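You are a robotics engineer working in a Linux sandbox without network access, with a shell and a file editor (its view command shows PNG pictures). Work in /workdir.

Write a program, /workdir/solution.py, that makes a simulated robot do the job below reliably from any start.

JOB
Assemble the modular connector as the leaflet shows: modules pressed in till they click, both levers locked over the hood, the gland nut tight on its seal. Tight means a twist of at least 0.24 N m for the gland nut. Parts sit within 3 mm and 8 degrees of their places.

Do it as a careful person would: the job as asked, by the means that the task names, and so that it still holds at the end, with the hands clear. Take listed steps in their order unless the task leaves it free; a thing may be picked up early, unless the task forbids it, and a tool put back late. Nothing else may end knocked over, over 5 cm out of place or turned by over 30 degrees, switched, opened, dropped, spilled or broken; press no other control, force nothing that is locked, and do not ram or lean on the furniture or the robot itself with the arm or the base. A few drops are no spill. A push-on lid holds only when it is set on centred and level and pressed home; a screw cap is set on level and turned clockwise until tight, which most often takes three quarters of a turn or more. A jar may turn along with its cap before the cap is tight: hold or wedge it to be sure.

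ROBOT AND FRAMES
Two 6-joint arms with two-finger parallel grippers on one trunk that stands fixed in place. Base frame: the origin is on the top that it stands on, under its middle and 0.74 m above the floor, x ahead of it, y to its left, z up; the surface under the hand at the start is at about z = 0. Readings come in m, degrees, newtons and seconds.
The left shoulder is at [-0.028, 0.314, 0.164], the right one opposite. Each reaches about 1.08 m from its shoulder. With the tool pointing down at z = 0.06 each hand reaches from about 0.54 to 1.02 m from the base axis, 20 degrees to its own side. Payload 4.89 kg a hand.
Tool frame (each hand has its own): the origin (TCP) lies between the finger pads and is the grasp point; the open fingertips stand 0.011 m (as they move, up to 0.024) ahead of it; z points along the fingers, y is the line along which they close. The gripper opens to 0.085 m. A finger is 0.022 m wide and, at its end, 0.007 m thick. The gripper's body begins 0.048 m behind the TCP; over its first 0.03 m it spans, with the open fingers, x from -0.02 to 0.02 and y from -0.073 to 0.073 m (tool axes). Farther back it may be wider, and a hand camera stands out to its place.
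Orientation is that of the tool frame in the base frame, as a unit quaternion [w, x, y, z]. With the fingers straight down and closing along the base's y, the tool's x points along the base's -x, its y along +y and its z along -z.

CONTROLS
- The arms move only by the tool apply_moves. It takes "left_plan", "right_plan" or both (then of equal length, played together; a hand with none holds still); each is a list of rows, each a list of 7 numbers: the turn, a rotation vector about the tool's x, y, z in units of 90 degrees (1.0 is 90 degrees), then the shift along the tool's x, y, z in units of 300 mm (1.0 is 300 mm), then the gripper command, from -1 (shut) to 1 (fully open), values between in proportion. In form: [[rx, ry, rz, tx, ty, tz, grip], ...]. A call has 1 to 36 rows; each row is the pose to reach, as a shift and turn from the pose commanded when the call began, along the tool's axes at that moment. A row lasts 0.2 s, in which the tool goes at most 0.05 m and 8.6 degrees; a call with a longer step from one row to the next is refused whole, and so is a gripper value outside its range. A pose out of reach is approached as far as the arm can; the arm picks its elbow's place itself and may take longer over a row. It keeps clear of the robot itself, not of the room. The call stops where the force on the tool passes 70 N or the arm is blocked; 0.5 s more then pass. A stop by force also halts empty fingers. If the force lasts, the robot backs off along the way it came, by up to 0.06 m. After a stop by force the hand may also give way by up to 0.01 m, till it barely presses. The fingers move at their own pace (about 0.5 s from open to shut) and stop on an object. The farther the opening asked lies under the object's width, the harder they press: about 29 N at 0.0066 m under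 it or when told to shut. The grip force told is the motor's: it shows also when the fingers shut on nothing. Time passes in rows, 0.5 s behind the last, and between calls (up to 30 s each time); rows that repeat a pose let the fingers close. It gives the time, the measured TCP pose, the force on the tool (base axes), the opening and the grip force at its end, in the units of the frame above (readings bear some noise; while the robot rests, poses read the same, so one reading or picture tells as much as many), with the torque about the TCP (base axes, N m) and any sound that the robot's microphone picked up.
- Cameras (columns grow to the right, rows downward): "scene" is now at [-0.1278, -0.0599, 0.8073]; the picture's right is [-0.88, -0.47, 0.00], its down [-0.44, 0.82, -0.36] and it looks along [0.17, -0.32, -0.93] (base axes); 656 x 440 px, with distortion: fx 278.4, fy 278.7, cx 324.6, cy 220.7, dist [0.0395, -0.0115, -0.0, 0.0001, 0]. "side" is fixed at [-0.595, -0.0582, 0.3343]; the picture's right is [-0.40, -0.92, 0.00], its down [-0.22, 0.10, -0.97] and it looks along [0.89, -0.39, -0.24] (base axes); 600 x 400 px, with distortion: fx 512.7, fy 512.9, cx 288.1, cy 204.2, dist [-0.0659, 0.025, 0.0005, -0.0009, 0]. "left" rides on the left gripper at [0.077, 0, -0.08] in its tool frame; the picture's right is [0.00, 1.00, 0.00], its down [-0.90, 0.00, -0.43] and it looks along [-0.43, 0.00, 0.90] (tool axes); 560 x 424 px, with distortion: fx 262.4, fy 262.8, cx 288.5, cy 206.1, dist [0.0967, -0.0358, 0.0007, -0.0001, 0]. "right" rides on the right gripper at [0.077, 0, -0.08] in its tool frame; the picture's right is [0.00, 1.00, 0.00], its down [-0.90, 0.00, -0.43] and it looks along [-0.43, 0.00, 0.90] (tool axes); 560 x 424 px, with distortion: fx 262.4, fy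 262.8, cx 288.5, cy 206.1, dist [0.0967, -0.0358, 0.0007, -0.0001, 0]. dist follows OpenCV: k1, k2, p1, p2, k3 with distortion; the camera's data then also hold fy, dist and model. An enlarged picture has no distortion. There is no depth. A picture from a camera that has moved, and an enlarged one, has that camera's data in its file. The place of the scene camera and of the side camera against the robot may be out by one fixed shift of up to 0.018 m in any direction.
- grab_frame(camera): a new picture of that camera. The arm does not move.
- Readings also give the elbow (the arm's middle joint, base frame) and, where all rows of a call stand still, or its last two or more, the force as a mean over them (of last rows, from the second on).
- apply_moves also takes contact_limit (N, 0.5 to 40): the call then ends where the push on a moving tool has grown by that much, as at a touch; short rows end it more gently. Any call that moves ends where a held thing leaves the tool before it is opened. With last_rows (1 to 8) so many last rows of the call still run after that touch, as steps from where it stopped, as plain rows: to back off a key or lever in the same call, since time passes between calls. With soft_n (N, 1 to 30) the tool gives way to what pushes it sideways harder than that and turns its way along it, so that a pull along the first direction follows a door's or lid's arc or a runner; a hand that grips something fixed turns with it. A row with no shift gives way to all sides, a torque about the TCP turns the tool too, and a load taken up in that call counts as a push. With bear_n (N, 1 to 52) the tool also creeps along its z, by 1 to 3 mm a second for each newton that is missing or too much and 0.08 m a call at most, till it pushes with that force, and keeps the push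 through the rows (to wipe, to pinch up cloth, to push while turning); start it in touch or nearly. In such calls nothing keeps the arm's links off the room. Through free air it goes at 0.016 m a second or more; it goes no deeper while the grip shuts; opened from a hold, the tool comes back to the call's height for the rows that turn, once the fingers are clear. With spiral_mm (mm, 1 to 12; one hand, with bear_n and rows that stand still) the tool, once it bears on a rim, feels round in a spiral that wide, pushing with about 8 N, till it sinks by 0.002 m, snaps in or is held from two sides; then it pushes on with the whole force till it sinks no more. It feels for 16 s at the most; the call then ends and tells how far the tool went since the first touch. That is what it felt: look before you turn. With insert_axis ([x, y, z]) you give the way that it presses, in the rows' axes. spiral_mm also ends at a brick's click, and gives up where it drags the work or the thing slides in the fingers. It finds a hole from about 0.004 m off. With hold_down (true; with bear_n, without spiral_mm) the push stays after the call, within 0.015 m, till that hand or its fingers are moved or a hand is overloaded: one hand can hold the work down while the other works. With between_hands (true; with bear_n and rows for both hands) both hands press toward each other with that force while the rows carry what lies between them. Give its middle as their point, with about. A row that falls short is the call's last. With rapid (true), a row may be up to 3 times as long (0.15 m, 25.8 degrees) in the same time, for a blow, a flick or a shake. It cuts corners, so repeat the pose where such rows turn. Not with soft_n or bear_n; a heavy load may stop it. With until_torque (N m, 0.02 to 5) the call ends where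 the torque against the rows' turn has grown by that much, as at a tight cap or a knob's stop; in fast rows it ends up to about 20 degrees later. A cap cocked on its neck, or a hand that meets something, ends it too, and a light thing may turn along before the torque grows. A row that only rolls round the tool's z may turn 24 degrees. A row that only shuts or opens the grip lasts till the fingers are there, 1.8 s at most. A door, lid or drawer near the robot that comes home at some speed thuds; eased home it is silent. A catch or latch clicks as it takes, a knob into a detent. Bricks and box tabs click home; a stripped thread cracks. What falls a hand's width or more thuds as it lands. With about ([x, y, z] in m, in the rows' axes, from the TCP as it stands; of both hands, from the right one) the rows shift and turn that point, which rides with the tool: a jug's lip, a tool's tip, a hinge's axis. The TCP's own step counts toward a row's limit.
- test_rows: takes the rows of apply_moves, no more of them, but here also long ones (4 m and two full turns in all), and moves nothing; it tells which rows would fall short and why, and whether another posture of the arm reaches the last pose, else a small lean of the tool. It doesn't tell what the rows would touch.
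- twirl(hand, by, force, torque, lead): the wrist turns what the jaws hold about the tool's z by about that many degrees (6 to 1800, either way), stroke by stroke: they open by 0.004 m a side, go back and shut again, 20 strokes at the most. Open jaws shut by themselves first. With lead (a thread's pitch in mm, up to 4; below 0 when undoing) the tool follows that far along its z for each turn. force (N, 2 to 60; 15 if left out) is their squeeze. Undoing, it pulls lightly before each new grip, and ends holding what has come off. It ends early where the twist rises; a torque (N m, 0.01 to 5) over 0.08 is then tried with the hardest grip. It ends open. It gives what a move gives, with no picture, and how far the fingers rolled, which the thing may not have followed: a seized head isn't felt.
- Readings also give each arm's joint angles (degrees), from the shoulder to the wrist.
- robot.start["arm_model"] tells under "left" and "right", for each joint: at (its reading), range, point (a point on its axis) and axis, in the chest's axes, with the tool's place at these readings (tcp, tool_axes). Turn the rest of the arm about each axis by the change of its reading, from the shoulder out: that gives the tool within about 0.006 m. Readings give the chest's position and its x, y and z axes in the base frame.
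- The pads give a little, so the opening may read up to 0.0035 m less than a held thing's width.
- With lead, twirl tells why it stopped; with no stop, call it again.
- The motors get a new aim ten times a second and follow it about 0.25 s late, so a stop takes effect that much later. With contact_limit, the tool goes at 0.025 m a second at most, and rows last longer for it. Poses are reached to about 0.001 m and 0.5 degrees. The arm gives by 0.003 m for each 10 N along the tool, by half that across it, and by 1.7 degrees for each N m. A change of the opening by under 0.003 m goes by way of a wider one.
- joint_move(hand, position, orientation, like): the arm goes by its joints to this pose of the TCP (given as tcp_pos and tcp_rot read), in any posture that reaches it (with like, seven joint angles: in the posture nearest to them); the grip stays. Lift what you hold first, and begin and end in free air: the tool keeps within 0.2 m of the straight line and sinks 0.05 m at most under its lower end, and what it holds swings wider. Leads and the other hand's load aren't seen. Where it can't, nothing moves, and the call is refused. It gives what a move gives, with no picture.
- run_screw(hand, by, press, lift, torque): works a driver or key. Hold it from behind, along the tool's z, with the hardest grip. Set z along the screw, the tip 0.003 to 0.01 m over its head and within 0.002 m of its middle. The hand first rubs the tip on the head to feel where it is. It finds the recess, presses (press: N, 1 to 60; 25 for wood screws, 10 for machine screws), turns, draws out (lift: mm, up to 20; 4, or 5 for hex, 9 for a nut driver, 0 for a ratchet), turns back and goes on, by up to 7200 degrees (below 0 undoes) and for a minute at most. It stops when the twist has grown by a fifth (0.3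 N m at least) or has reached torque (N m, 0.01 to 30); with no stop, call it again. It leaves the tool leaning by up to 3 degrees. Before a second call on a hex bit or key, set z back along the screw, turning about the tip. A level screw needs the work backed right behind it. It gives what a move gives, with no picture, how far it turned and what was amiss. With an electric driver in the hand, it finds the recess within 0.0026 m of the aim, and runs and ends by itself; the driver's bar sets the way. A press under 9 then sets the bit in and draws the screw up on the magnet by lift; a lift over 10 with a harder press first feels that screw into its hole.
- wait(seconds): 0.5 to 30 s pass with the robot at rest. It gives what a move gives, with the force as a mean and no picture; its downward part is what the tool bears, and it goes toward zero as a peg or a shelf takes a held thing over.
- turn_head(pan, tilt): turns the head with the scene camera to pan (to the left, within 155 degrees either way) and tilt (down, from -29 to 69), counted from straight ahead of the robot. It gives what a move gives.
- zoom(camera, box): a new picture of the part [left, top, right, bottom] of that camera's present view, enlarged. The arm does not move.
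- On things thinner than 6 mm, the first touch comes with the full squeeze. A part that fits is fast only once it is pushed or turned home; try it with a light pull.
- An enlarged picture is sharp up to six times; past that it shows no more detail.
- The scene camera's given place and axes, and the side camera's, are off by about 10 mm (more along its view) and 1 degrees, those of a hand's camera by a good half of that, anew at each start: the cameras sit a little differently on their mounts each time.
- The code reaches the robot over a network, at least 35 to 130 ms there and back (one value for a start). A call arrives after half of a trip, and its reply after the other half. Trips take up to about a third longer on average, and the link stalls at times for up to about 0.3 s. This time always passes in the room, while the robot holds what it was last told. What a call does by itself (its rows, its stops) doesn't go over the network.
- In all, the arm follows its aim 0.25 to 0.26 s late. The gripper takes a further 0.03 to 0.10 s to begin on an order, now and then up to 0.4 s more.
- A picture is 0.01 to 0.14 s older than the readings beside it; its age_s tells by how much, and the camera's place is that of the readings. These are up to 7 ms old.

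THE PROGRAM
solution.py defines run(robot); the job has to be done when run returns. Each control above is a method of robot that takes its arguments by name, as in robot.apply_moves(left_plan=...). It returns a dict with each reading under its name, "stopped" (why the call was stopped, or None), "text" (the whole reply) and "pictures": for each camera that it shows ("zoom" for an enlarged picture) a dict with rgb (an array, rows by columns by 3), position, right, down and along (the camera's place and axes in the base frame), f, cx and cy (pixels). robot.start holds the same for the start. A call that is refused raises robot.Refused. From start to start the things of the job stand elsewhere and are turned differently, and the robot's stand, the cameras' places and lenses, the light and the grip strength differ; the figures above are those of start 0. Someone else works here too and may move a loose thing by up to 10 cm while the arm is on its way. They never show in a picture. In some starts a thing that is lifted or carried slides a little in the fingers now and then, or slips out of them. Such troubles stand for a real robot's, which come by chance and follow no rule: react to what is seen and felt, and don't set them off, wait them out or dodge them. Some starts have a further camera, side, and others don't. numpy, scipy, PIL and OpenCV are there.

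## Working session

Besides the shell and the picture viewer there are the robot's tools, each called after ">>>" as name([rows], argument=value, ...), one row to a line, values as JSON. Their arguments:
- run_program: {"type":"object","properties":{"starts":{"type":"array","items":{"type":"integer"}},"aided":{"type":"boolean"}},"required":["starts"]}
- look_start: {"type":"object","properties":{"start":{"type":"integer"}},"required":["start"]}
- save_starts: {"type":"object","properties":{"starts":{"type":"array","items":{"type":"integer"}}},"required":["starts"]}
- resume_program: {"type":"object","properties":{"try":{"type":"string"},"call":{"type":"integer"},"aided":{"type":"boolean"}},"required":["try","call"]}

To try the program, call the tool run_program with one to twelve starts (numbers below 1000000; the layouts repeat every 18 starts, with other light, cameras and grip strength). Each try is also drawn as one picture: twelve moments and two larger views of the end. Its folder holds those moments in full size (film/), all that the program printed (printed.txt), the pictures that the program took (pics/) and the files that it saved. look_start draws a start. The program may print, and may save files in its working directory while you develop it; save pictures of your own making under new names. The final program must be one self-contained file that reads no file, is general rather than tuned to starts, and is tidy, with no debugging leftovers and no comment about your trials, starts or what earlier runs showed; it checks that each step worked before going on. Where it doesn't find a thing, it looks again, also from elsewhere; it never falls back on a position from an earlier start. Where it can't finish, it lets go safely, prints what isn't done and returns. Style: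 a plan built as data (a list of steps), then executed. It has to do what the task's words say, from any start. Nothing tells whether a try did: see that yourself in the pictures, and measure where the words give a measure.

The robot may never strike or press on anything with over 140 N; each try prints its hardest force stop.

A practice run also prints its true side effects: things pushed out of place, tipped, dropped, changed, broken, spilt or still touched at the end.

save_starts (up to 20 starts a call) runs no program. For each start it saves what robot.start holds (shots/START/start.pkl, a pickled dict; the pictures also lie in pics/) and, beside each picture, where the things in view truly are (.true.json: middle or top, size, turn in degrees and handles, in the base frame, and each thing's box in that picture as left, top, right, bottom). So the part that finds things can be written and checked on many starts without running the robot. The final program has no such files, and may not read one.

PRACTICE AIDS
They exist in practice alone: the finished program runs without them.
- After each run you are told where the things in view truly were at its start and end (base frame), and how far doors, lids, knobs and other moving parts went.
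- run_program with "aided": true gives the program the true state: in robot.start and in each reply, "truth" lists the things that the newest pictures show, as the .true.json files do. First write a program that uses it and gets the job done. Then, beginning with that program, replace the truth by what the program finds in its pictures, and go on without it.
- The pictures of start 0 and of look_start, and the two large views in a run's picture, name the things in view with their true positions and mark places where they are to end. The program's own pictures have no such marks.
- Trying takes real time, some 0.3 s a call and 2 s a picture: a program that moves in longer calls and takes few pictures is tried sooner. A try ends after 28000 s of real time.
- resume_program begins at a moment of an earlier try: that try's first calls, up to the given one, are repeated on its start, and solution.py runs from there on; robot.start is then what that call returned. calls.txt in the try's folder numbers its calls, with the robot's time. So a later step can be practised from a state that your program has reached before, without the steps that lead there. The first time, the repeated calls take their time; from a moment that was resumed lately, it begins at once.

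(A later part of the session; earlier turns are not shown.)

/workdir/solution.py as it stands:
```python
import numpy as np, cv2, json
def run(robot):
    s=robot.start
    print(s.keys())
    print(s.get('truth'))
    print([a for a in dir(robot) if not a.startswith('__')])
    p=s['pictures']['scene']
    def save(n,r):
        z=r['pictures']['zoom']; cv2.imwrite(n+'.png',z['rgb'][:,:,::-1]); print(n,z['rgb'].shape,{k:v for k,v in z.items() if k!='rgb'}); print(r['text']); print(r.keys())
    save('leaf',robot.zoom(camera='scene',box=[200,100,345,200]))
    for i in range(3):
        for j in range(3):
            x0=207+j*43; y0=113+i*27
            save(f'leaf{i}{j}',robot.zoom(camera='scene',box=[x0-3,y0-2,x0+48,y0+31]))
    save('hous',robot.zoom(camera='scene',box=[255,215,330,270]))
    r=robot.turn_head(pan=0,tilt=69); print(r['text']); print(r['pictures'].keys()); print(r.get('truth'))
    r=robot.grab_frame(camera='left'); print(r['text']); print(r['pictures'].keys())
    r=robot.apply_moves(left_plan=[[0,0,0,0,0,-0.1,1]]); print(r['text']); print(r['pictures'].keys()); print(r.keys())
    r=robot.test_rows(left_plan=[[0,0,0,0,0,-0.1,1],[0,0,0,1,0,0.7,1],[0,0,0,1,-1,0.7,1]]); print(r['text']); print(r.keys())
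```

```bash
cd /workdir && cat > tmp/lay.py <<'EOF'
import pickle,json,glob,os,sys
def things(i):
    th={}
    for f in glob.glob(f'/workdir/shots/{i}/pics/*.true.json'):
        for t in json.load(open(f))['things']: th[t['name']]=t
    return th
if __name__=='__main__':
  for i in map(int,sys.argv[1:]):
    if not os.path.exists(f'shots/{i}/start.pkl'): continue
    s=pickle.load(open(f'shots/{i}/start.pkl','rb'))
    print('==',i,i%18, s['left_tcp_pos'], s['right_tcp_pos'], list(s['pictures']),s['pictures']['left']['f'],s['pictures']['left']['cx'],s['pictures']['left']['dist'])
    print('  ','; '.join(f"{n.split()[0][:5] if 'module' in n else n.split()[-1]} {t['centre'][0]},{t['centre'][1]} {t['yaw']:.0f} t{t['tilt']}" for n,t in things(i).items() if 'yaw' in t))
EOF
python3 tmp/lay.py 0 18 36 1 19 37 5 23 9 27 11 29 1001 12 30 31 49 67
```

```text
== 0 0 [0.4661, -0.0894, 0.3273] [0.301, -0.7742, 0.2445] ['scene', 'right', 'left', 'side'] 262.4 288.5 [ 0.0967 -0.0358  0.0007 -0.0001  0.    ]
   housing 0.205,-0.29 -45 t0; hood 0.396,-0.389 -142 t0; seal 0.26,-0.583 -137 t0; grey 0.175,-0.149 -45 t0; orang 0.159,-0.092 76 t0; green -0.02,-0.081 -124 t0; blue 0.028,-0.264 -86 t17; nut 0.301,-0.426 -110 t0; leaflet 0.426,-0.093 -37 t0
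== 18 0 [0.4663, -0.0885, 0.2969] [0.3128, -0.7849, 0.2952] ['scene', 'right', 'left', 'side'] 262.4 288.5 [ 0.0967 -0.0358  0.0007 -0.0001  0.    ]
   housing 0.205,-0.29 -45 t0; hood 0.396,-0.389 -142 t0; seal 0.26,-0.583 -137 t0; grey 0.175,-0.149 -45 t0; orang 0.159,-0.092 76 t0; green -0.02,-0.081 -124 t0; blue 0.028,-0.264 -86 t17; nut 0.301,-0.426 -110 t0; leaflet 0.426,-0.093 -37 t0
== 36 0 [0.383, -0.0645, 0.3247] [0.3202, -0.7931, 0.3077] ['scene', 'right', 'left', 'side'] 262.4 288.5 [ 0.0967 -0.0358  0.0007 -0.0001  0.    ]
   housing 0.205,-0.29 -45 t0; hood 0.396,-0.389 -142 t0; seal 0.26,-0.583 -137 t0; grey 0.175,-0.149 -45 t0; orang 0.159,-0.092 76 t0; green -0.02,-0.081 -124 t0; blue 0.028,-0.264 -86 t17; nut 0.301,-0.426 -110 t0; leaflet 0.426,-0.093 -37 t0
== 1 1 [0.3034, 0.7763, 0.2653] [0.5608, 0.0081, 0.3079] ['scene', 'right', 'left', 'side'] 262.4 288.5 [ 0.0967 -0.0358  0.0007 -0.0001  0.    ]
   housing 0.205,0.29 -135 t0; hood 0.161,0.088 -158 t0; seal 0.087,0.154 -37 t0; grey 0.335,0.357 -15 t90; orang 0.337,0.285 68 t0; green 0.29,0.376 -119 t0; blue 0.341,0.509 -101 t90; nut 0.273,0.208 63 t0; leaflet 0.419,0.061 -130 t0; modul 0.382,0.447 -164 t0
== 19 1 [0.3078, 0.7805, 0.2998] [0.3842, 0.0589, 0.2962] ['scene', 'right', 'left', 'side'] 262.4 288.5 [ 0.0967 -0.0358  0.0007 -0.0001  0.    ]
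   housing 0.205,0.29 -135 t0; hood 0.161,0.088 -158 t0; seal 0.087,0.154 -37 t0; grey 0.335,0.358 -15 t90; orang 0.337,0.285 68 t0; green 0.29,0.376 -119 t0; blue 0.341,0.509 -101 t90; nut 0.273,0.208 63 t0; leaflet 0.418,0.061 -130 t0
== 37 1 [0.3142, 0.7872, 0.2691] [0.474, 0.0229, 0.3247] ['scene', 'right', 'left', 'side'] 262.4 288.5 [ 0.0967 -0.0358  0.0007 -0.0001  0.    ]
   housing 0.205,0.29 -135 t0; hood 0.161,0.088 -158 t0; seal 0.087,0.154 -37 t0; grey 0.335,0.358 -15 t90; orang 0.337,0.285 68 t0; green 0.29,0.376 -119 t0; blue 0.341,0.509 -101 t90; nut 0.273,0.208 63 t0; leaflet 0.418,0.061 -130 t0; modul 0.382,0.447 -164 t0
== 5 5 [0.4066, 0.5204, 0.3055] [0.3809, 0.0751, 0.3521] ['scene', 'right', 'left', 'side'] 262.4 288.5 [ 0.0967 -0.0358  0.0007 -0.0001  0.    ]
   housing 0.215,0.264 -132 t0; hood 0.117,0.121 28 t0; seal 0.211,0.097 -38 t0; grey 0.537,0.464 13 t0; orang 0.362,0.594 0 t90; green 0.339,0.33 -142 t0; blue 0.485,0.582 26 t0; nut 0.039,0.282 -79 t0; leaflet 0.473,0.158 -130 t0; modul 0.313,0.476 -145 t0
== 23 5 [0.4642, 0.5969, 0.2852] [0.5562, 0.0733, 0.2429] ['scene', 'right', 'left', 'side'] 262.4 288.5 [ 0.0967 -0.0358  0.0007 -0.0001  0.    ]
   housing 0.215,0.264 -132 t0; hood 0.116,0.121 28 t0; seal 0.211,0.097 -38 t0; grey 0.537,0.464 13 t0; orang 0.362,0.594 0 t90; green 0.338,0.33 -142 t0; blue 0.485,0.582 26 t0; nut 0.039,0.282 -79 t0; leaflet 0.473,0.158 -130 t0; modul 0.313,0.477 -145 t0
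== 9 9 [0.4743, -0.0234, 0.2978] [0.3104, -0.7825, 0.3498] ['scene', 'right', 'left', 'side'] 262.4 288.5 [ 0.0967 -0.0358  0.0007 -0.0001  0.    ]
   housing 0.231,-0.313 -36 t0; hood 0.389,-0.468 25 t0; seal 0.301,-0.428 -150 t0; grey -0.045,-0.281 36 t0; orang 0.114,-0.111 1 t0; green -0.053,-0.355 -51 t90; blue 0.116,0.007 -31 t0; nut 0.157,-0.523 -15 t0; leaflet 0.355,-0.117 -43 t0
== 27 9 [0.5608, -0.0139, 0.3219] [0.2984, -0.7721, 0.3262] ['scene', 'right', 'left', 'side'] 262.4 288.5 [ 0.0967 -0.0358  0.0007 -0.0001  0.    ]
   housing 0.231,-0.313 -36 t0; hood 0.389,-0.468 25 t0; seal 0.301,-0.428 -150 t0; grey -0.045,-0.281 36 t0; orang 0.114,-0.111 1 t0; green -0.053,-0.355 -51 t90; blue 0.116,0.007 -31 t0; nut 0.157,-0.523 -15 t0; leaflet 0.355,-0.117 -43 t0
== 11 11 [0.2887, 0.7653, 0.3034] [0.4743, 0.0139, 0.2702] ['scene', 'right', 'left', 'side'] 262.4 288.5 [ 0.0967 -0.0358  0.0007 -0.0001  0.    ]
   housing 0.205,0.29 -135 t0; hood 0.123,0.089 -134 t0; seal 0.354,0.309 5 t0; grey 0.345,0.61 -92 t0; orang 0.437,0.421 -47 t90; green 0.069,0.297 -115 t90; blue 0.231,0.446 3 t0; nut 0.247,0.196 136 t0; leaflet 0.42,0.038 -144 t0; modul 0.361,0.445 -142 t0
== 29 11 [0.3138, 0.7864, 0.3096] [0.474, 0.0218, 0.3093] ['scene', 'right', 'left', 'side'] 262.4 288.5 [ 0.0967 -0.0358  0.0007 -0.0001  0.    ]
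   housing 0.205,0.29 -135 t0; hood 0.123,0.089 -134 t0; seal 0.354,0.309 5 t0; grey 0.345,0.61 -92 t0; orang 0.437,0.421 -47 t90; green 0.069,0.297 -115 t90; blue 0.231,0.446 3 t0; nut 0.247,0.196 136 t0; leaflet 0.414,0.038 -140 t0
== 1001 11 [0.4433, 0.674, 0.3145] [0.3862, 0.0424, 0.3449] ['scene', 'right', 'left', 'side'] 262.4 288.5 [ 0.0967 -0.0358  0.0007 -0.0001  0.    ]
   housing 0.205,0.29 -135 t0; hood 0.123,0.089 -134 t0; seal 0.354,0.309 5 t0; grey 0.345,0.61 -92 t0; orang 0.437,0.421 -47 t90; green 0.069,0.297 -115 t90; blue 0.231,0.446 3 t0; nut 0.247,0.196 136 t0; leaflet 0.414,0.038 -140 t0; modul 0.361,0.445 -142 t0
== 12 12 [0.5048, 0.2449, 0.341] [0.6059, -0.2594, 0.3189] ['scene', 'right', 'left', 'side'] 262.4 288.5 [ 0.0967 -0.0358  0.0007 -0.0001  0.    ]
   housing 0.159,0.055 93 t0; hood 0.024,0.23 -82 t0; seal 0.283,0.169 -109 t0; grey 0.07,-0.092 45 t0; orang 0.267,-0.165 -166 t90; green 0.366,-0.025 -33 t0; blue 0.179,-0.131 116 t0; nut 0.27,-0.009 17 t0
== 30 12 [0.5007, 0.2532, 0.2701] [0.6706, -0.3218, 0.2529] ['scene', 'right', 'left', 'side'] 262.4 288.5 [ 0.0967 -0.0358  0.0007 -0.0001  0.    ]
   housing 0.159,0.055 93 t0; hood 0.024,0.23 -82 t0; seal 0.283,0.169 -109 t0; grey 0.07,-0.092 45 t0; orang 0.267,-0.165 -166 t90; green 0.366,-0.025 -33 t0; blue 0.179,-0.131 116 t0; nut 0.27,-0.009 17 t0
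== 31 13 [0.441, 0.474, 0.2801] [0.3848, 0.0535, 0.3424] ['scene', 'right', 'left', 'side'] 262.4 288.5 [ 0.0967 -0.0358  0.0007 -0.0001  0.    ]
   housing 0.215,0.271 -147 t0; hood -0.001,0.264 -40 t0; seal 0.185,0.087 125 t0; grey 0.36,0.312 33 t0; orang 0.442,0.422 69 t90; green 0.316,0.496 -88 t0; blue 0.346,0.589 27 t0; nut 0.082,0.116 -108 t0; leaflet 0.389,0.069 -135 t0; modul 0.38,0.453 -135 t0
== 49 13 [0.3152, 0.7878, 0.3025] [0.3832, 0.0634, 0.2801] ['scene', 'right', 'left', 'side'] 262.4 288.5 [ 0.0967 -0.0358  0.0007 -0.0001  0.    ]
   housing 0.215,0.271 -147 t0; hood -0.001,0.264 -40 t0; seal 0.185,0.087 125 t0; grey 0.36,0.312 33 t0; orang 0.441,0.422 69 t90; green 0.316,0.496 -88 t0; blue 0.346,0.589 27 t0; nut 0.082,0.116 -108 t0; leaflet 0.389,0.069 -135 t0
== 67 13 [0.3307, 0.4996, 0.3331] [0.5605, 0.0199, 0.3079] ['scene', 'right', 'left', 'side'] 262.4 288.5 [ 0.0967 -0.0358  0.0007 -0.0001  0.    ]
   housing 0.215,0.271 -147 t0; hood -0.001,0.264 -40 t0; seal 0.185,0.087 125 t0; grey 0.36,0.312 33 t0; orang 0.442,0.422 69 t90; green 0.316,0.496 -88 t0; blue 0.346,0.589 27 t0; nut 0.082,0.116 -108 t0; leaflet 0.389,0.069 -135 t0; modul 0.38,0.453 -135 t0
```

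```bash
mkdir -p /workdir/dev && cd /workdir
cat > dev/basic.py <<'EOF'
import numpy as np, cv2, pickle
from scipy.spatial.transform import Rotation as Rot
R0=np.diag([-1.,1,-1])
def rx(d): return Rot.from_euler('x',d,degrees=True).as_matrix()
def ry(d): return Rot.from_euler('y',d,degrees=True).as_matrix()
def rz(d): return Rot.from_euler('z',d,degrees=True).as_matrix()
def q2R(q): return Rot.from_quat([q[1],q[2],q[3],q[0]]).as_matrix()
def down(yaw,pitch=0): return rz(yaw)@R0@ry(pitch)
class Bot:
    def __init__(s,robot):
        s.r=robot; s.last=robot.start; s.grip={h:min(1,robot.start[h+'_grip_width']/0.0425-1) if robot.start[h+'_finger_force']<3 else -1 for h in('left','right')}; s.shots=[]
    def pose(s,h): return np.array(s.last[h+'_tcp_pos']),q2R(s.last[h+'_tcp_rot'])
    def go(s,h,p=None,R=None,grip=None,step=0.04,hold=0,say=False,**kw):
        p0,R_0=s.pose(h)
        p=p0 if p is None else np.array(p,float); R=R_0 if R is None else R
        if grip is not None: s.grip[h]=grip
        d=R_0.T@(p-p0); w=np.degrees(Rot.from_matrix(R_0.T@R).as_rotvec())
        n=int(max(1,np.ceil(np.linalg.norm(d)/step),np.ceil(np.linalg.norm(w)/8)))
        rows=[list(w*k/n/90)+list(d*k/n/0.3)+[s.grip[h]] for k in range(1,n+1)]
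        rows+=[rows[-1]]*hold
        s.last=s.r.apply_moves(**{h+'_plan':rows},**kw)
        if say or s.last['stopped']: s.say(h,p)
        return s.last
    def say(s,h,p=None):
        L=s.last
        ex={k:v for k,v in L.items() if not k.startswith(('left','right','chest','head')) and k not in('text','pictures','truth','t','stopped')}
        print(L['t'],h,L[h+'_tcp_pos'],'err',None if p is None else np.round((s.pose(h)[0]-p)*1000,1),'F',L[h+'_contact_force'],'M',L[h+'_moment'],'w',L[h+'_grip_width'],L[h+'_finger_force'],L['stopped'],ex)
    def shot(s,cam,name,box=None):
        r=s.r.zoom(camera=cam,box=[float(b) for b in box]) if box is not None else s.r.grab_frame(camera=cam)
        p=dict(list(r['pictures'].values())[0]); p['cam']=cam; p['box']=box
        p['read']={k:v for k,v in s.last.items() if k not in('pictures','text')}; p['truth']=r.get('truth')
        cv2.imwrite(name+'.png',p['rgb'][:,:,::-1]); pickle.dump(p,open(name+'.pkl','wb'))
        return p
    def aim(s,h,target,yaw,elev,dist):
        R=down(yaw,-(90-elev-25.46))
        along=R@np.array([-0.43,0,0.9029])
        return np.array(target)-dist*along-R@np.array([0.077,0,-0.08]),R
def cbox(z,cx=288,cy=206): return [cx-280/z,cy-212/z,cx+280/z,cy+212/z]
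def T(truth,n): return [t for t in truth if n in t['name']][0]
EOF
cat > dev/e1.py <<'EOF'
def run(robot):
    b=Bot(robot); tr=robot.start['truth']; h='right'
    H=T(tr,'housing'); c=np.array(H['centre']); y=H['yaw']
    k=0
    for yaw,el,d,z in [(y+87,90,0.22,1.3),(y+87,90,0.16,3),(y+87,60,0.20,1.8),(y+87,35,0.2,2),(y+45,60,0.22,1.4),(y,90,0.22,1.2),(y,55,0.22,1.5),(y-50,80,0.25,1.3)]:
        p,R=b.aim(h,c,yaw,el,d)
        if k==0:
            b.go(h,[0.35,-0.1,0.25],down(90))
        b.go(h,p,R,say=True); b.go(h,p,R,say=True)
        b.shot(h,f'hous{k}',cbox(z)); k+=1
    b.shot(h,'full')
    for n in ['nut','seal','orange','green','blue']:
        t=T(tr,n); c=np.array(t['centre'])
        b.go(h,b.pose(h)[0]*[1,1,0]+[0,0,0.15])
        for j,(yaw,el,d) in enumerate([(30,65,0.18),(100,90,0.16),(170,50,0.2)]):
            p,R=b.aim(h,c,yaw,el,d)
            b.go(h,p+[0,0,0.04],R); b.go(h,p,R,say=True)
            b.shot(h,f'{n}{j}',cbox(4.5))
EOF
cat dev/basic.py dev/e1.py > solution.py
```

```text
(no output)
```

>>> run_program(starts=[12], aided=true)

```text
start 12: the program ran to its end; ended at 94 s after 76 calls; force stops 0; side effects: none; picture: runs/004_start12/film.png
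truly, at the start (base frame, m): connector housing middle [0.159, 0.055, 0.024], turned 93.0 degrees; connector hood middle [0.024, 0.23, 0.037], turned -82.0 degrees; gland seal middle [0.283, 0.169, 0.011], turned -109.0 degrees; grey power module middle [0.07, -0.092, 0.021], turned 45.0 degrees; orange signal module middle [0.267, -0.165, 0.007], turned -166.0 degrees; green data module middle [0.366, -0.025, 0.021], turned -33.0 degrees; blue air module middle [0.179, -0.131, 0.029], turned 116.0 degrees; gland nut middle [0.27, -0.009, 0.011], turned 17.0 degrees
truly, at the end (base frame, m): connector housing middle [0.159, 0.055, 0.024], turned 93.0 degrees; connector hood middle [0.024, 0.23, 0.037], turned -82.0 degrees; gland seal middle [0.314, 0.076, 0.011], turned -145.0 degrees; grey power module middle [0.07, -0.092, 0.021], turned 45.0 degrees; orange signal module middle [0.267, -0.165, 0.007], turned -166.0 degrees; green data module middle [0.366, -0.025, 0.021], turned -33.0 degrees; blue air module middle [0.179, -0.131, 0.029], turned 116.0 degrees; gland nut middle [0.27, -0.009, 0.011], turned 17.0 degrees; module board middle [0.195, -0.17, 0.009], turned 91.0 degrees; left locking lever middle [0.162, -0.004, 0.026], turned to 50.0 degrees (shut 0.0, open 50.0); right locking lever middle [0.156, 0.114, 0.026], turned to 50.0 degrees (shut 0.0, open 50.0); leaflet middle [-0.165, -0.01, 0.133], turned 93.0 degrees
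truly, parts that move: left locking lever turns from 0 (shut) to 50 (open) degrees: 50 at the start, 50 to 50 on the way, 50 at the end; right locking lever turns from 0 (shut) to 50 (open) degrees: 50 at the start, 50 to 50 on the way, 50 at the end
 None {}
19.2 right [0.157, 0.0899, 0.1379] err [-0.2 -0.2 -0.8] F [0.3, -0.6, 0.4] M [-0.02, 0.01, 0.02] w 0.0853 0.0 None {}
20.0 right [0.1572, 0.0898, 0.1393] err [ 0.  -0.3  0.6] F [-0.7, 0.3, -1.2] M [-0.01, -0.03, 0.01] w 0.0853 0.0 None {}
21.8 right [0.1606, 0.0187, 0.1377] err [-0.3  0.7 -0.4] F [0.3, 1.0, 0.3] M [0.01, 0.0, 0.01] w 0.0853 0.0 None {}
22.7 right [0.1609, 0.0178, 0.138] err [-0.  -0.2 -0.1] F [0.0, 0.0, 0.5] M [-0.03, 0.0, 0.02] w 0.0853 0.1 None {}
25.0 right [0.1667, 0.0616, 0.1738] err [0.8 0.2 1.2] F [-0.4, -0.1, 0.3] M [-0.02, 0.02, -0.02] w 0.0853 0.0 None {}
25.8 right [0.1657, 0.0613, 0.1724] err [-0.2 -0.1 -0.2] F [-0.5, 0.6, 1.0] M [0.0, 0.01, 0.02] w 0.0853 0.0 None {}
29.4 right [0.2709, -0.009, 0.0942] err [ 0.7 -0.1  0.7] F [0.3, -0.4, -0.3] M [0.01, -0.03, -0.01] w 0.0853 0.0 None {}
33.3 right [0.2636, 0.0255, 0.0644] err [-0.3 -0.1 -1.3] F [0.4, 0.0, -0.8] M [0.0, -0.01, -0.03] w 0.0853 0.0 None {}
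37.1 right [0.3028, -0.0161, 0.1058] err [-0.6 -1.2 -0.3] F [0.2, -0.2, -0.5] M [0.0, 0.03, -0.02] w 0.0853 0.0 None {}
43.6 right [0.2826, 0.1695, 0.0928] err [-0.6  0.4 -0.7] F [-0.5, -0.2, -0.3] M [-0.01, -0.02, -0.01] w 0.0853 0.1 None {}
47.5 right [0.2776, 0.203, 0.0647] err [ 0.7 -0.6 -1. ] F [0.6, 0.8, -0.3] M [-0.01, -0.02, 0.0] w 0.0853 0.0 None {}
51.4 right [0.3154, 0.1616, 0.1055] err [-1.  -1.5 -0.6] F [0.1, 0.3, 0.4] M [-0.01, -0.02, 0.01] w 0.0853 0.1 None {}
57.9 right [0.268, -0.1643, 0.0888] err [ 0.8  0.6 -0.7] F [-0.8, 0.9, -0.1] M [0.02, 0.01, 0.01] w 0.0853 0.0 None {}
61.8 right [0.2604, -0.1295, 0.0608] err [-0.5  0.9 -0.9] F [-0.5, 0.2, 0.7] M [-0.04, 0.01, -0.04] w 0.0853 0.0 None {}
65.7 right [0.3005, -0.1708, 0.1017] err [ 0.1  0.1 -0.4] F [-0.2, -0.5, 0.3] M [-0.02, -0.01, 0.0] w 0.0853 0.0 None {}
72.2 right [0.3665, -0.026, 0.1027] err [ 0.3 -1.1 -0.8] F [0.0, -1.3, 0.9] M [0.0, 0.0, 0.0] w 0.0853 0.0 None {}
76.0 right [0.3601, 0.0097, 0.0744] err [ 0.2  0.1 -1.3] F [0.5, 0.5, -0.4] M [0.01, -0.02, -0.01] w 0.0853 0.0 None {}
80.0 right [0.4002, -0.0306, 0.1161] err [0.8 0.3 0. ] F [-0.6, 0.4, -0.2] M [0.0, -0.01, -0.01] w 0.0853 0.0 None {}
86.2 right [0.1797, -0.1304, 0.1122] err [0.5 0.5 0.7] F [0.2, -0.4, 0.2] M [0.0, 0.0, -0.02] w 0.0853 0.1 None {}
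89.8 right [0.1742, -0.0963, 0.0837] err [1.3 0.1 0. ] F [0.9, -0.8, -1.0] M [-0.02, 0.03, 0.05] w 0.0853 0.1 None {}
93.7 right [0.2126, -0.1379, 0.1239] err [ 0.2 -1.  -0.2] F [0.1, -0.3, 0.0] M [0.0, 0.06, 0.01] w 0.0853 0.0 None {}
```

```bash
cd /workdir; cat > tmp/mont.py <<'EOF'
import sys,cv2,numpy as np,os
# mont.py out cols scale files...
out,cols,sc=sys.argv[1],int(sys.argv[2]),float(sys.argv[3])
ims=[]
for f in sys.argv[4:]:
    im=cv2.imread(f)
    if not ims: H,W=int(im.shape[0]*sc),int(im.shape[1]*sc)
    im=cv2.resize(im,(W,H),interpolation=cv2.INTER_AREA)
    g=float(os.environ.get('GAMMA',1)); im=(255*(im/255.)**g).astype(np.uint8)
    cv2.putText(im,os.path.basename(f)[:-4],(4,14),0,0.45,(0,255,255),1); ims.append(im)
while len(ims)%cols: ims.append(ims[0]*0)
cv2.imwrite('/workdir/tmp/'+out+'.jpg',np.vstack([np.hstack(ims[i:i+cols]) for i in range(0,len(ims),cols)]),[1,90])
EOF
d=$(ls -d runs/*|tail -1); cut -c1-200 $d/printed.txt; GAMMA=0.7 python3 tmp/mont.py a 3 1 $d/hous?.png $d/full.png
```

```text
6.1 right [0.1226, 0.0556, 0.1401] err [-1.3  0.6  1.4] F [-0.1, 0.3, 0.0] M [0.0, 0.02, -0.01] w 0.0853 0.1 None {}
6.9 right [0.1242, 0.0545, 0.1388] err [ 0.3 -0.5  0.1] F [-0.9, 0.2, 0.6] M [0.0, -0.01, 0.01] w 0.0853 0.0 None {}
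8.1 right [0.1232, 0.0546, 0.0972] err [-0.7 -0.4 18.5] F [0.9, 0.6, -0.5] M [-0.01, -0.03, 0.01] w 0.0853 0.1 None {}
9.0 right [0.1233, 0.0545, 0.0973] err [-0.6 -0.5 18.6] F [0.1, -0.3, -1.0] M [0.01, -0.04, -0.02] w 0.0853 0.2 None {}
10.6 right [0.1759, 0.0548, 0.1235] err [-0.  -0.2 -0.1] F [0.1, 0.8, 0.0] M [-0.02, 0.0, -0.01] w 0.0853 0.0 None {}
11.4 right [0.176, 0.0549, 0.1234] err [ 0.1 -0.1 -0.2] F [-0.4, 0.0, 0.0] M [-0.02, -0.01, 0.03] w 0.0853 0.1 None {}
13.1 right [0.2169, 0.0554, 0.1078] err [0.5 0.4 0.7] F [0.1, 0.9, -0.1] M [-0.01, -0.01, -0.02] w 0.0853 0.0 None {}
13.9 right [0.2167, 0.0556, 0.1068] err [ 0.3  0.6 -0.3] F [0.2, -0.4, 0.0] M [0.02, 0.01, 0.06] w 0.0853 0.2 None {}
16.1 right [0.179, 0.037, 0.141] err [-0.   0.   0.1] F [-0.4, -0.2, 0.1] M [0.0, 0.01, 0.03] w 0.0853 0.0 None {}
17.0 right [0.1789, 0.0367, 0.14] err [-0.1 -0.3 -0.9] F [-0.2, 0.4, 0.2] M [0.0, 0.01, 0.02] w 0.0853 0.1 None {}
19.2 right [0.157, 0.0899, 0.1379] err [-0.2 -0.2 -0.8] F [0.3, -0.6, 0.4] M [-0.02, 0.01, 0.02] w 0.0853 0.0 None {}
20.0 right [0.1572, 0.0898, 0.1393] err [ 0.  -0.3  0.6] F [-0.7, 0.3, -1.2] M [-0.01, -0.03, 0.01] w 0.0853 0.0 None {}
21.8 right [0.1606, 0.0187, 0.1377] err [-0.3  0.7 -0.4] F [0.3, 1.0, 0.3] M [0.01, 0.0, 0.01] w 0.0853 0.0 None {}
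22.7 right [0.1609, 0.0178, 0.138] err [-0.  -0.2 -0.1] F [0.0, 0.0, 0.5] M [-0.03, 0.0, 0.02] w 0.0853 0.1 None {}
25.0 right [0.1667, 0.0616, 0.1738] err [0.8 0.2 1.2] F [-0.4, -0.1, 0.3] M [-0.02, 0.02, -0.02] w 0.0853 0.0 None {}
25.8 right [0.1657, 0.0613, 0.1724] err [-0.2 -0.1 -0.2] F [-0.5, 0.6, 1.0] M [0.0, 0.01, 0.02] w 0.0853 0.0 None {}
29.4 right [0.2709, -0.009, 0.0942] err [ 0.7 -0.1  0.7] F [0.3, -0.4, -0.3] M [0.01, -0.03, -0.01] w 0.0853 0.0 None {}
33.3 right [0.2636, 0.0255, 0.0644] err [-0.3 -0.1 -1.3] F [0.4, 0.0, -0.8] M [0.0, -0.01, -0.03] w 0.0853 0.0 None {}
37.1 right [0.3028, -0.0161, 0.1058] err [-0.6 -1.2 -0.3] F [0.2, -0.2, -0.5] M [0.0, 0.03, -0.02] w 0.0853 0.0 None {}
43.6 right [0.2826, 0.1695, 0.0928] err [-0.6  0.4 -0.7] F [-0.5, -0.2, -0.3] M [-0.01, -0.02, -0.01] w 0.0853 0.1 None {}
47.5 right [0.2776, 0.203, 0.0647] err [ 0.7 -0.6 -1. ] F [0.6, 0.8, -0.3] M [-0.01, -0.02, 0.0] w 0.0853 0.0 None {}
51.4 right [0.3154, 0.1616, 0.1055] err [-1.  -1.5 -0.6] F [0.1, 0.3, 0.4] M [-0.01, -0.02, 0.01] w 0.0853 0.1 None {}
57.9 right [0.268, -0.1643, 0.0888] err [ 0.8  0.6 -0.7] F [-0.8, 0.9, -0.1] M [0.02, 0.01, 0.01] w 0.0853 0.0 None {}
61.8 right [0.2604, -0.1295, 0.0608] err [-0.5  0.9 -0.9] F [-0.5, 0.2, 0.7] M [-0.04, 0.01, -0.04] w 0.0853 0.0 None {}
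65.7 right [0.3005, -0.1708, 0.1017] err [ 0.1  0.1 -0.4] F [-0.2, -0.5, 0.3] M [-0.02, -0.01, 0.0] w 0.0853 0.0 None {}
72.2 right [0.3665, -0.026, 0.1027] err [ 0.3 -1.1 -0.8] F [0.0, -1.3, 0.9] M [0.0, 0.0, 0.0] w 0.0853 0.0 None {}
76.0 right [0.3601, 0.0097, 0.0744] err [ 0.2  0.1 -1.3] F [0.5, 0.5, -0.4] M [0.01, -0.02, -0.01] w 0.0853 0.0 None {}
80.0 right [0.4002, -0.0306, 0.1161] err [0.8 0.3 0. ] F [-0.6, 0.4, -0.2] M [0.0, -0.01, -0.01] w 0.0853 0.0 None {}
86.2 right [0.1797, -0.1304, 0.1122] err [0.5 0.5 0.7] F [0.2, -0.4, 0.2] M [0.0, 0.0, -0.02] w 0.0853 0.1 None {}
89.8 right [0.1742, -0.0963, 0.0837] err [1.3 0.1 0. ] F [0.9, -0.8, -1.0] M [-0.02, 0.03, 0.05] w 0.0853 0.1 None {}
93.7 right [0.2126, -0.1379, 0.1239] err [ 0.2 -1.  -0.2] F [0.1, -0.3, 0.0] M [0.0, 0.06, 0.01] w 0.0853 0.0 None {}
```

View /workdir/tmp/a.jpg

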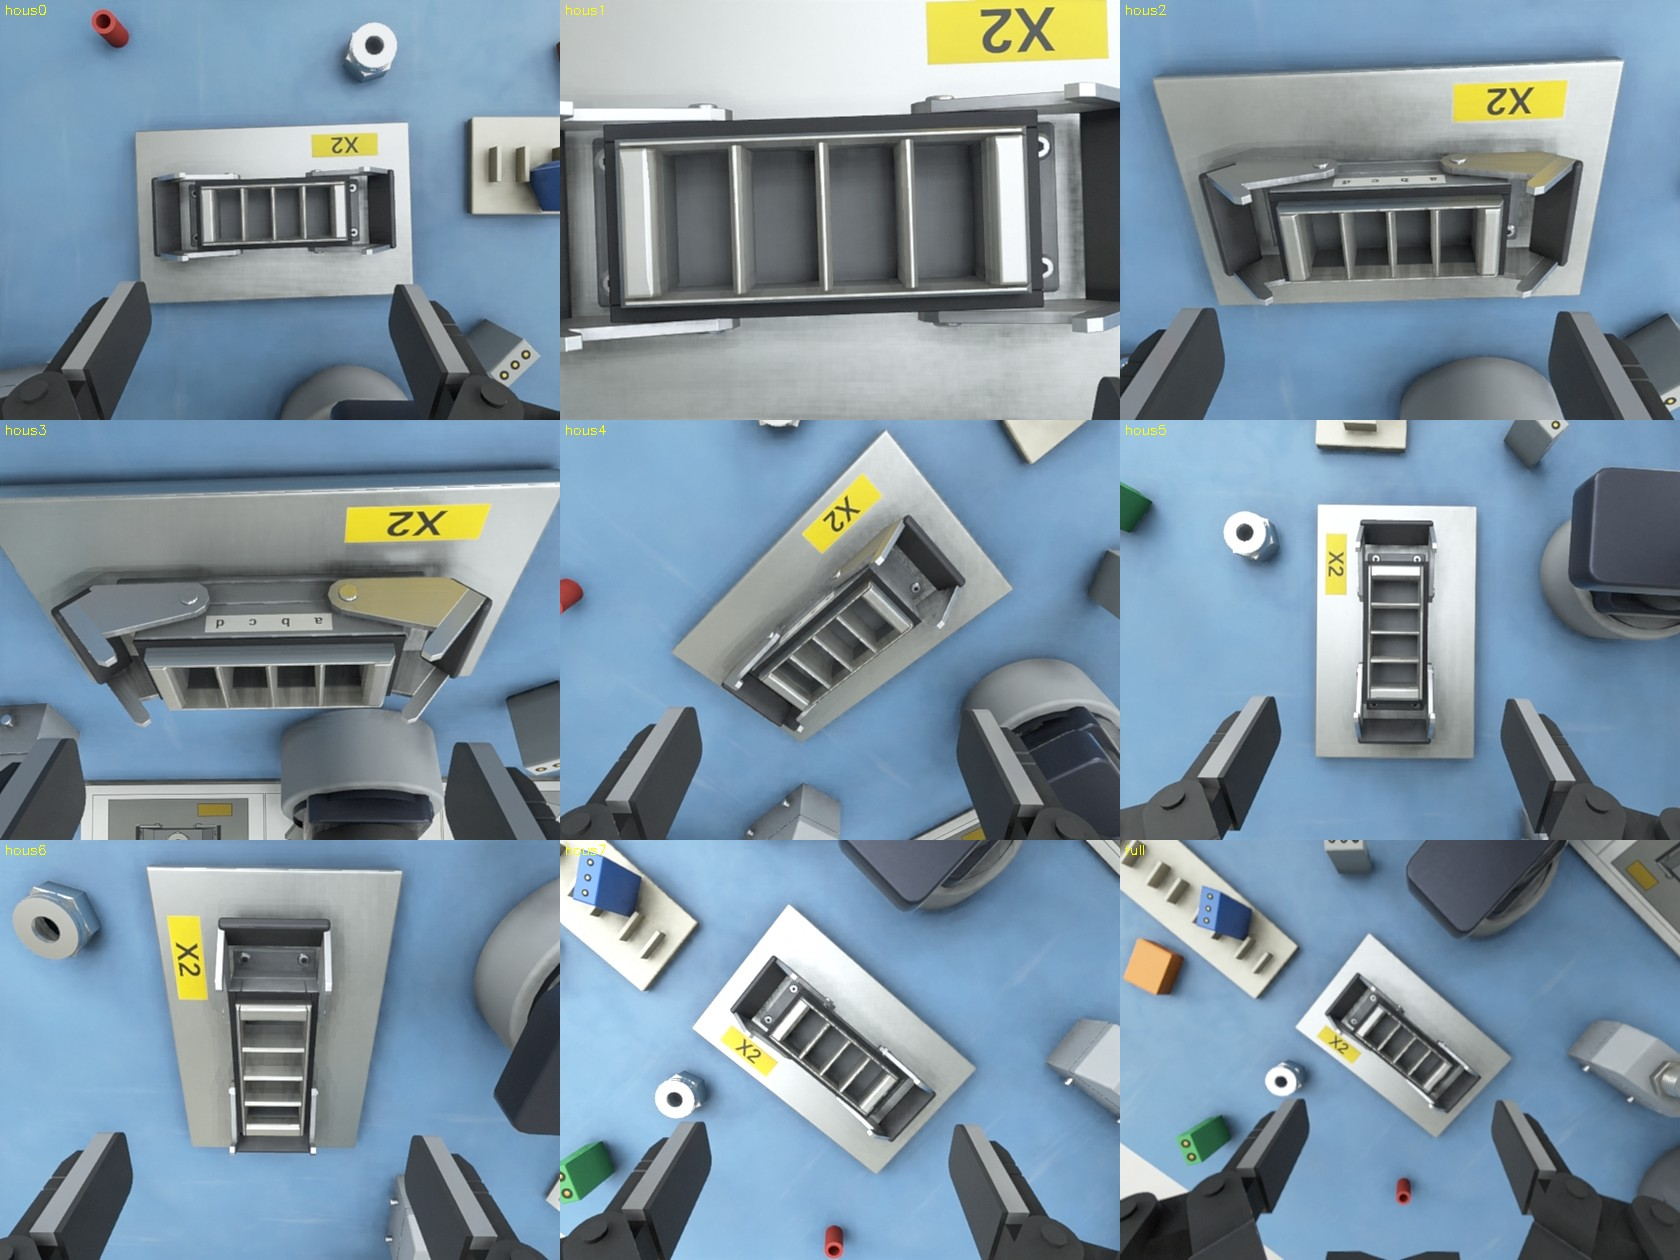

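```bash
cd /workdir; d=$(ls -d runs/*|tail -1); python3 tmp/mont.py a 4 0.7 $d/nut?.png $d/orange?.png $d/green?.png $d/blue?.png
```

```text
(no output)
```

View /workdir/tmp/a.jpg

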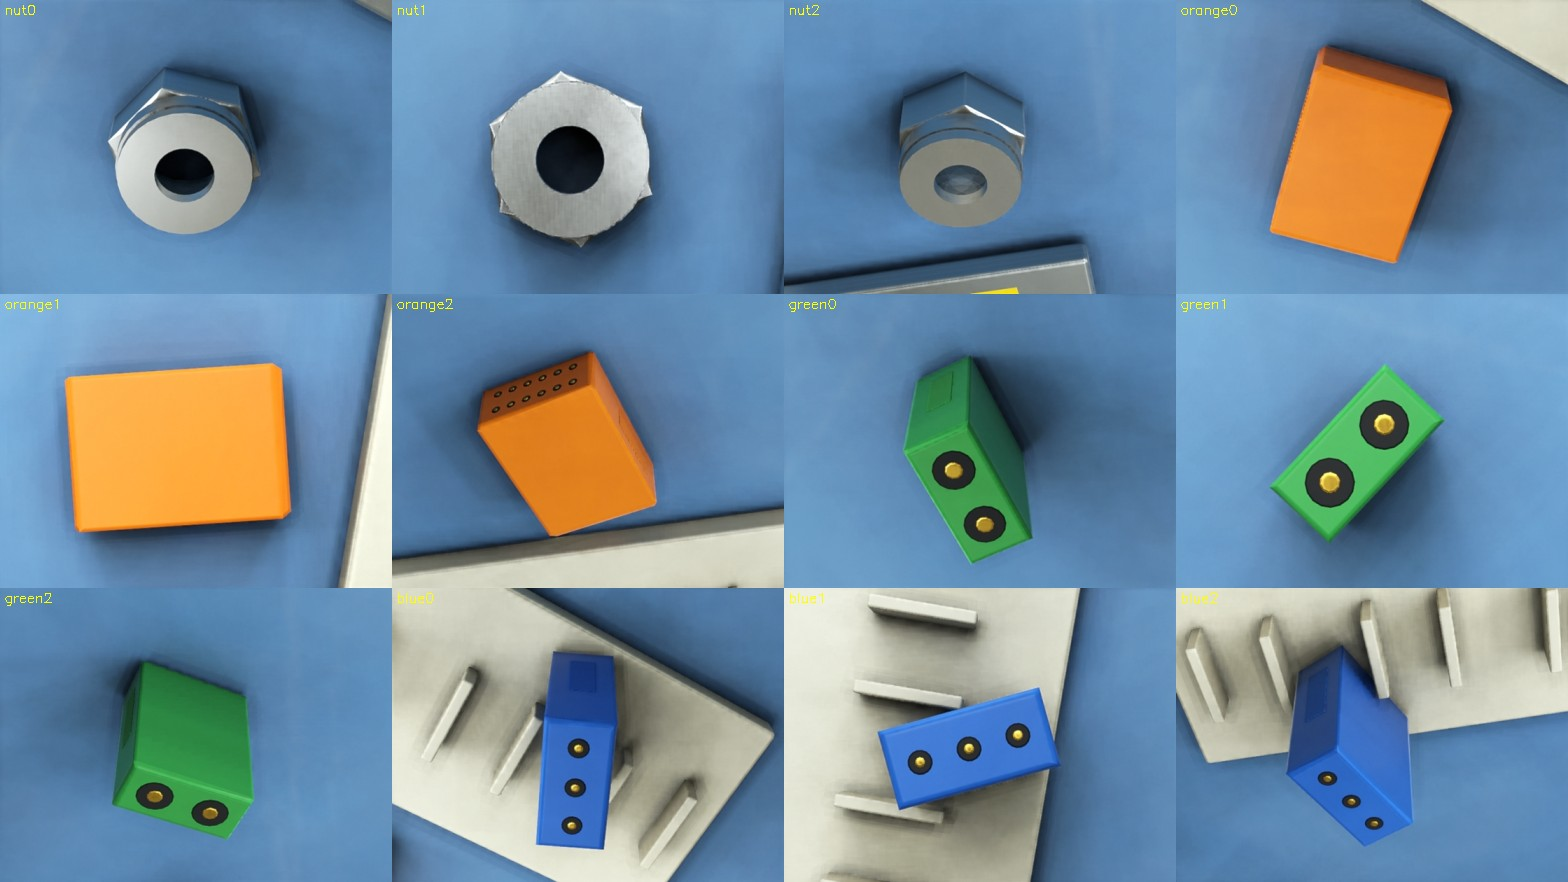

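```bash
cd /workdir && cat > dev/e2.py <<'EOF'
def park_left(b):
    p,R=b.pose('left')
    for a in [0,40,80,120,160]:
        b.go('left',[0.06+0.45*np.cos(np.radians(a-17)),0.42+0.45*np.sin(np.radians(a-17)),0.35],down(a))
def run(robot):
    b=Bot(robot); tr=robot.start['truth']; h='right'
    park_left(b)
    b.shot('scene','scene')
    b.shot('side','side')
    H=T(tr,'housing'); c=np.array(H['centre']); y=H['yaw']
    b.go(h,[0.35,-0.1,0.25],down(90))
    for k,(yaw,el,d,z) in enumerate([(y+87,70,0.22,1.8),(y+30,80,0.24,1.5),(y-50,80,0.25,1.6)]):
        p,R=b.aim(h,c,yaw,el,d)
        b.go(h,p,R); b.shot(h,f'hous{k}',cbox(z))
    for k,(yaw,el,d,z) in enumerate([(90,70,0.27,1.8),(140,40,0.27,1.5),(180,30,0.3,1.5),(220,40,0.27,1.5)]):
        p,R=b.aim(h,[0,0,0.08],yaw,el,d)
        if k==0: p=p+[0.12,0,0]
        b.go(h,p+[0,0,0.05],R); b.go(h,p,R,say=True); b.shot(h,f'mast{k}',cbox(1))
    b.go(h,[0.3,0.1,0.25],down(90))
    for n in ['hood','seal','grey']:
        tr=b.shot('scene','scene_'+n)['truth']
        t=T(tr,n); c=np.array(t['centre'])
        b.go(h,b.pose(h)[0]*[1,1,0]+[0,0,0.2])
        for j,(yaw,el,d) in enumerate([(30,65,0.2),(100,90,0.2),(170,50,0.2),(184,25,0.2),(94,30,0.2)]):
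            if j>2 and n!='hood': break
            p,R=b.aim(h,c,yaw,el,d+(0.03 if n=='hood' else 0))
            b.go(h,p+[0,0,0.08],R); b.go(h,p,R)
            b.shot(h,f'{n}{j}',cbox(2.7 if n=='hood' else 5))
            b.go(h,p+[0,0,0.08],R)
    b.go(h,[0.3,0.1,0.2],down(90))
    for g in [1,0.3,-0.3,-1]:
        b.go(h,grip=g,hold=3,say=True); b.shot(h,f'fing{g}',cbox(1))
EOF
cat dev/basic.py dev/e2.py > solution.py
```

```text
(no output)
```

>>> run_program(starts=[17], aided=true)

```text
start 17: the program crashed; ended at 26 s after 17 calls; force stops 0; side effects: none; picture: runs/005_start17/film.png
truly, at the start (base frame, m): connector housing middle [0.164, 0.055, 0.024], turned 97.0 degrees; connector hood middle [0.252, 0.278, 0.037], turned -86.0 degrees; gland seal middle [0.132, 0.291, 0.011], turned 40.0 degrees; grey power module middle [0.343, -0.103, 0.021], turned 72.0 degrees; orange signal module middle [0.316, -0.055, 0.021], turned 131.0 degrees; green data module middle [0.314, 0.151, 0.021], turned 115.0 degrees; blue air module middle [0.273, -0.209, 0.021], turned 88.0 degrees; gland nut middle [0.002, 0.144, 0.011], turned -73.0 degrees; module board middle [0.18, -0.17, 0.009], turned 90.0 degrees
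truly, at the end (base frame, m): connector housing middle [0.164, 0.055, 0.024], turned 97.0 degrees; connector hood middle [0.252, 0.278, 0.037], turned -86.0 degrees; gland seal middle [0.132, 0.291, 0.011], turned 40.0 degrees; grey power module middle [0.343, -0.103, 0.021], turned 72.0 degrees; orange signal module middle [0.316, -0.055, 0.021], turned 131.0 degrees; green data module middle [0.314, 0.151, 0.021], turned 115.0 degrees; blue air module middle [0.273, -0.209, 0.021], turned 88.0 degrees; gland nut middle [0.002, 0.144, 0.011], turned -73.0 degrees; left locking lever middle [0.171, -0.004, 0.026], turned to 50.0 degrees (shut 0.0, open 50.0); right locking lever middle [0.156, 0.114, 0.026], turned to 50.0 degrees (shut 0.0, open 50.0); module board middle [0.18, -0.17, 0.009], turned 90.0 degrees; leaflet middle [-0.168, -0.063, 0.133], turned 89.0 degrees
truly, parts that move: left locking lever turns from 0 (shut) to 50 (open) degrees: 50 at the start, 50 to 50 on the way, 50 at the end; right locking lever turns from 0 (shut) to 50 (open) degrees: 50 at the start, 50 to 50 on the way, 50 at the end
25.4 right [0.122, -0.0229, 0.2466] err [ 2.   0.4 -0.2] F [0.3, 0.1, 0.7] M [-0.01, 0.02, -0.01] w 0.0852 0.1 None {}
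Traceback (most recent call last):
  File "solution.py", line 57, in run
    b.go(h,p+[0,0,0.05],R); b.go(h,p,R,say=True); b.shot(h,f'mast{k}',cbox(1))
                                                  ~~~~~~^^^^^^^^^^^^^^^^^^^^^^
  File "solution.py", line 29, in shot
    r=s.r.zoom(camera=cam,box=[float(b) for b in box]) if box is not None else s.r.grab_frame(camera=cam)
      ~~~~~~~~^^^^^^^^^^^^^^^^^^^^^^^^^^^^^^^^^^^^^^^^
Refused: -6.0 is not a number from 0 to 424
```

```bash
cd /workdir; d=$(ls -d runs/*|tail -1); GAMMA=0.8 python3 tmp/mont.py a 4 0.8 $d/hood?.png $d/seal[01].png $d/grey0.png $d/mast[012].png $d/fing-0.3.png $d/scene.png $d/side.png $d/hous0.png $d/fing1.png
```

```text
[ WARN:0@0.007] global loadsave.cpp:275 findDecoder imread_('runs/005_start17/hood?.png'): can't open/read file: check file path/integrity
Traceback (most recent call last):
  File "/workdir/tmp/mont.py", line 7, in <module>
    if not ims: H,W=int(im.shape[0]*sc),int(im.shape[1]*sc)
                        ^^^^^^^^
AttributeError: 'NoneType' object has no attribute 'shape'
```

View /workdir/tmp/a.jpg

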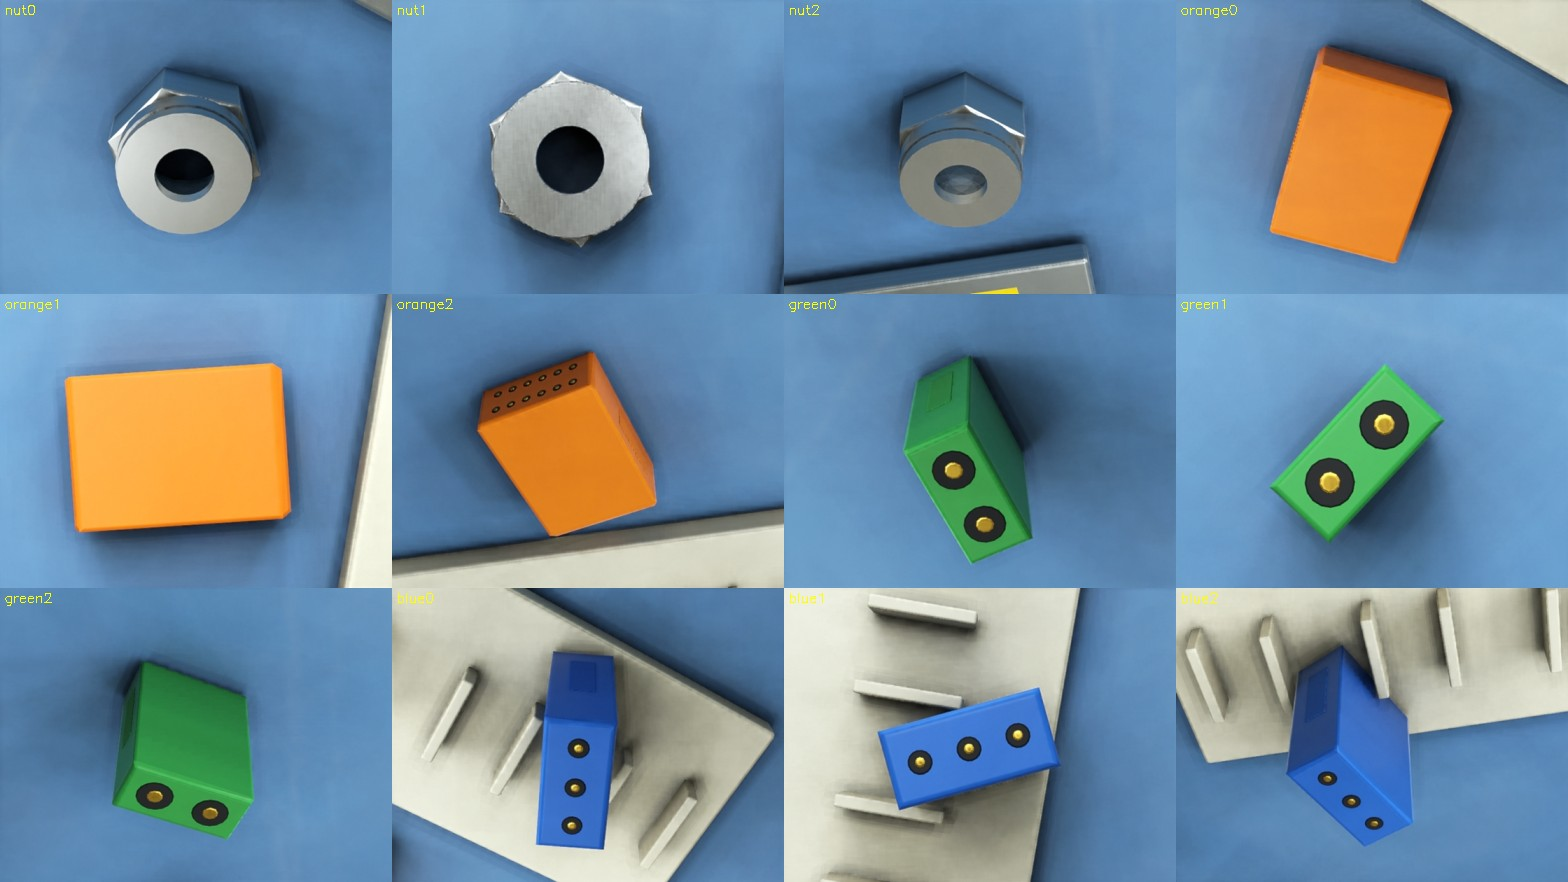

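```bash
cd /workdir && sed -i 's/def cbox(z,cx=288,cy=206)/def cbox(z,cx=280,cy=212)/' dev/basic.py && cat >> dev/basic.py <<'EOF'
import sys
sys.stdout=open('log.txt','w',buffering=1)
EOF
cat dev/basic.py dev/e2.py > solution.py; rm tmp/a.jpg
```

```text
(no output)
```

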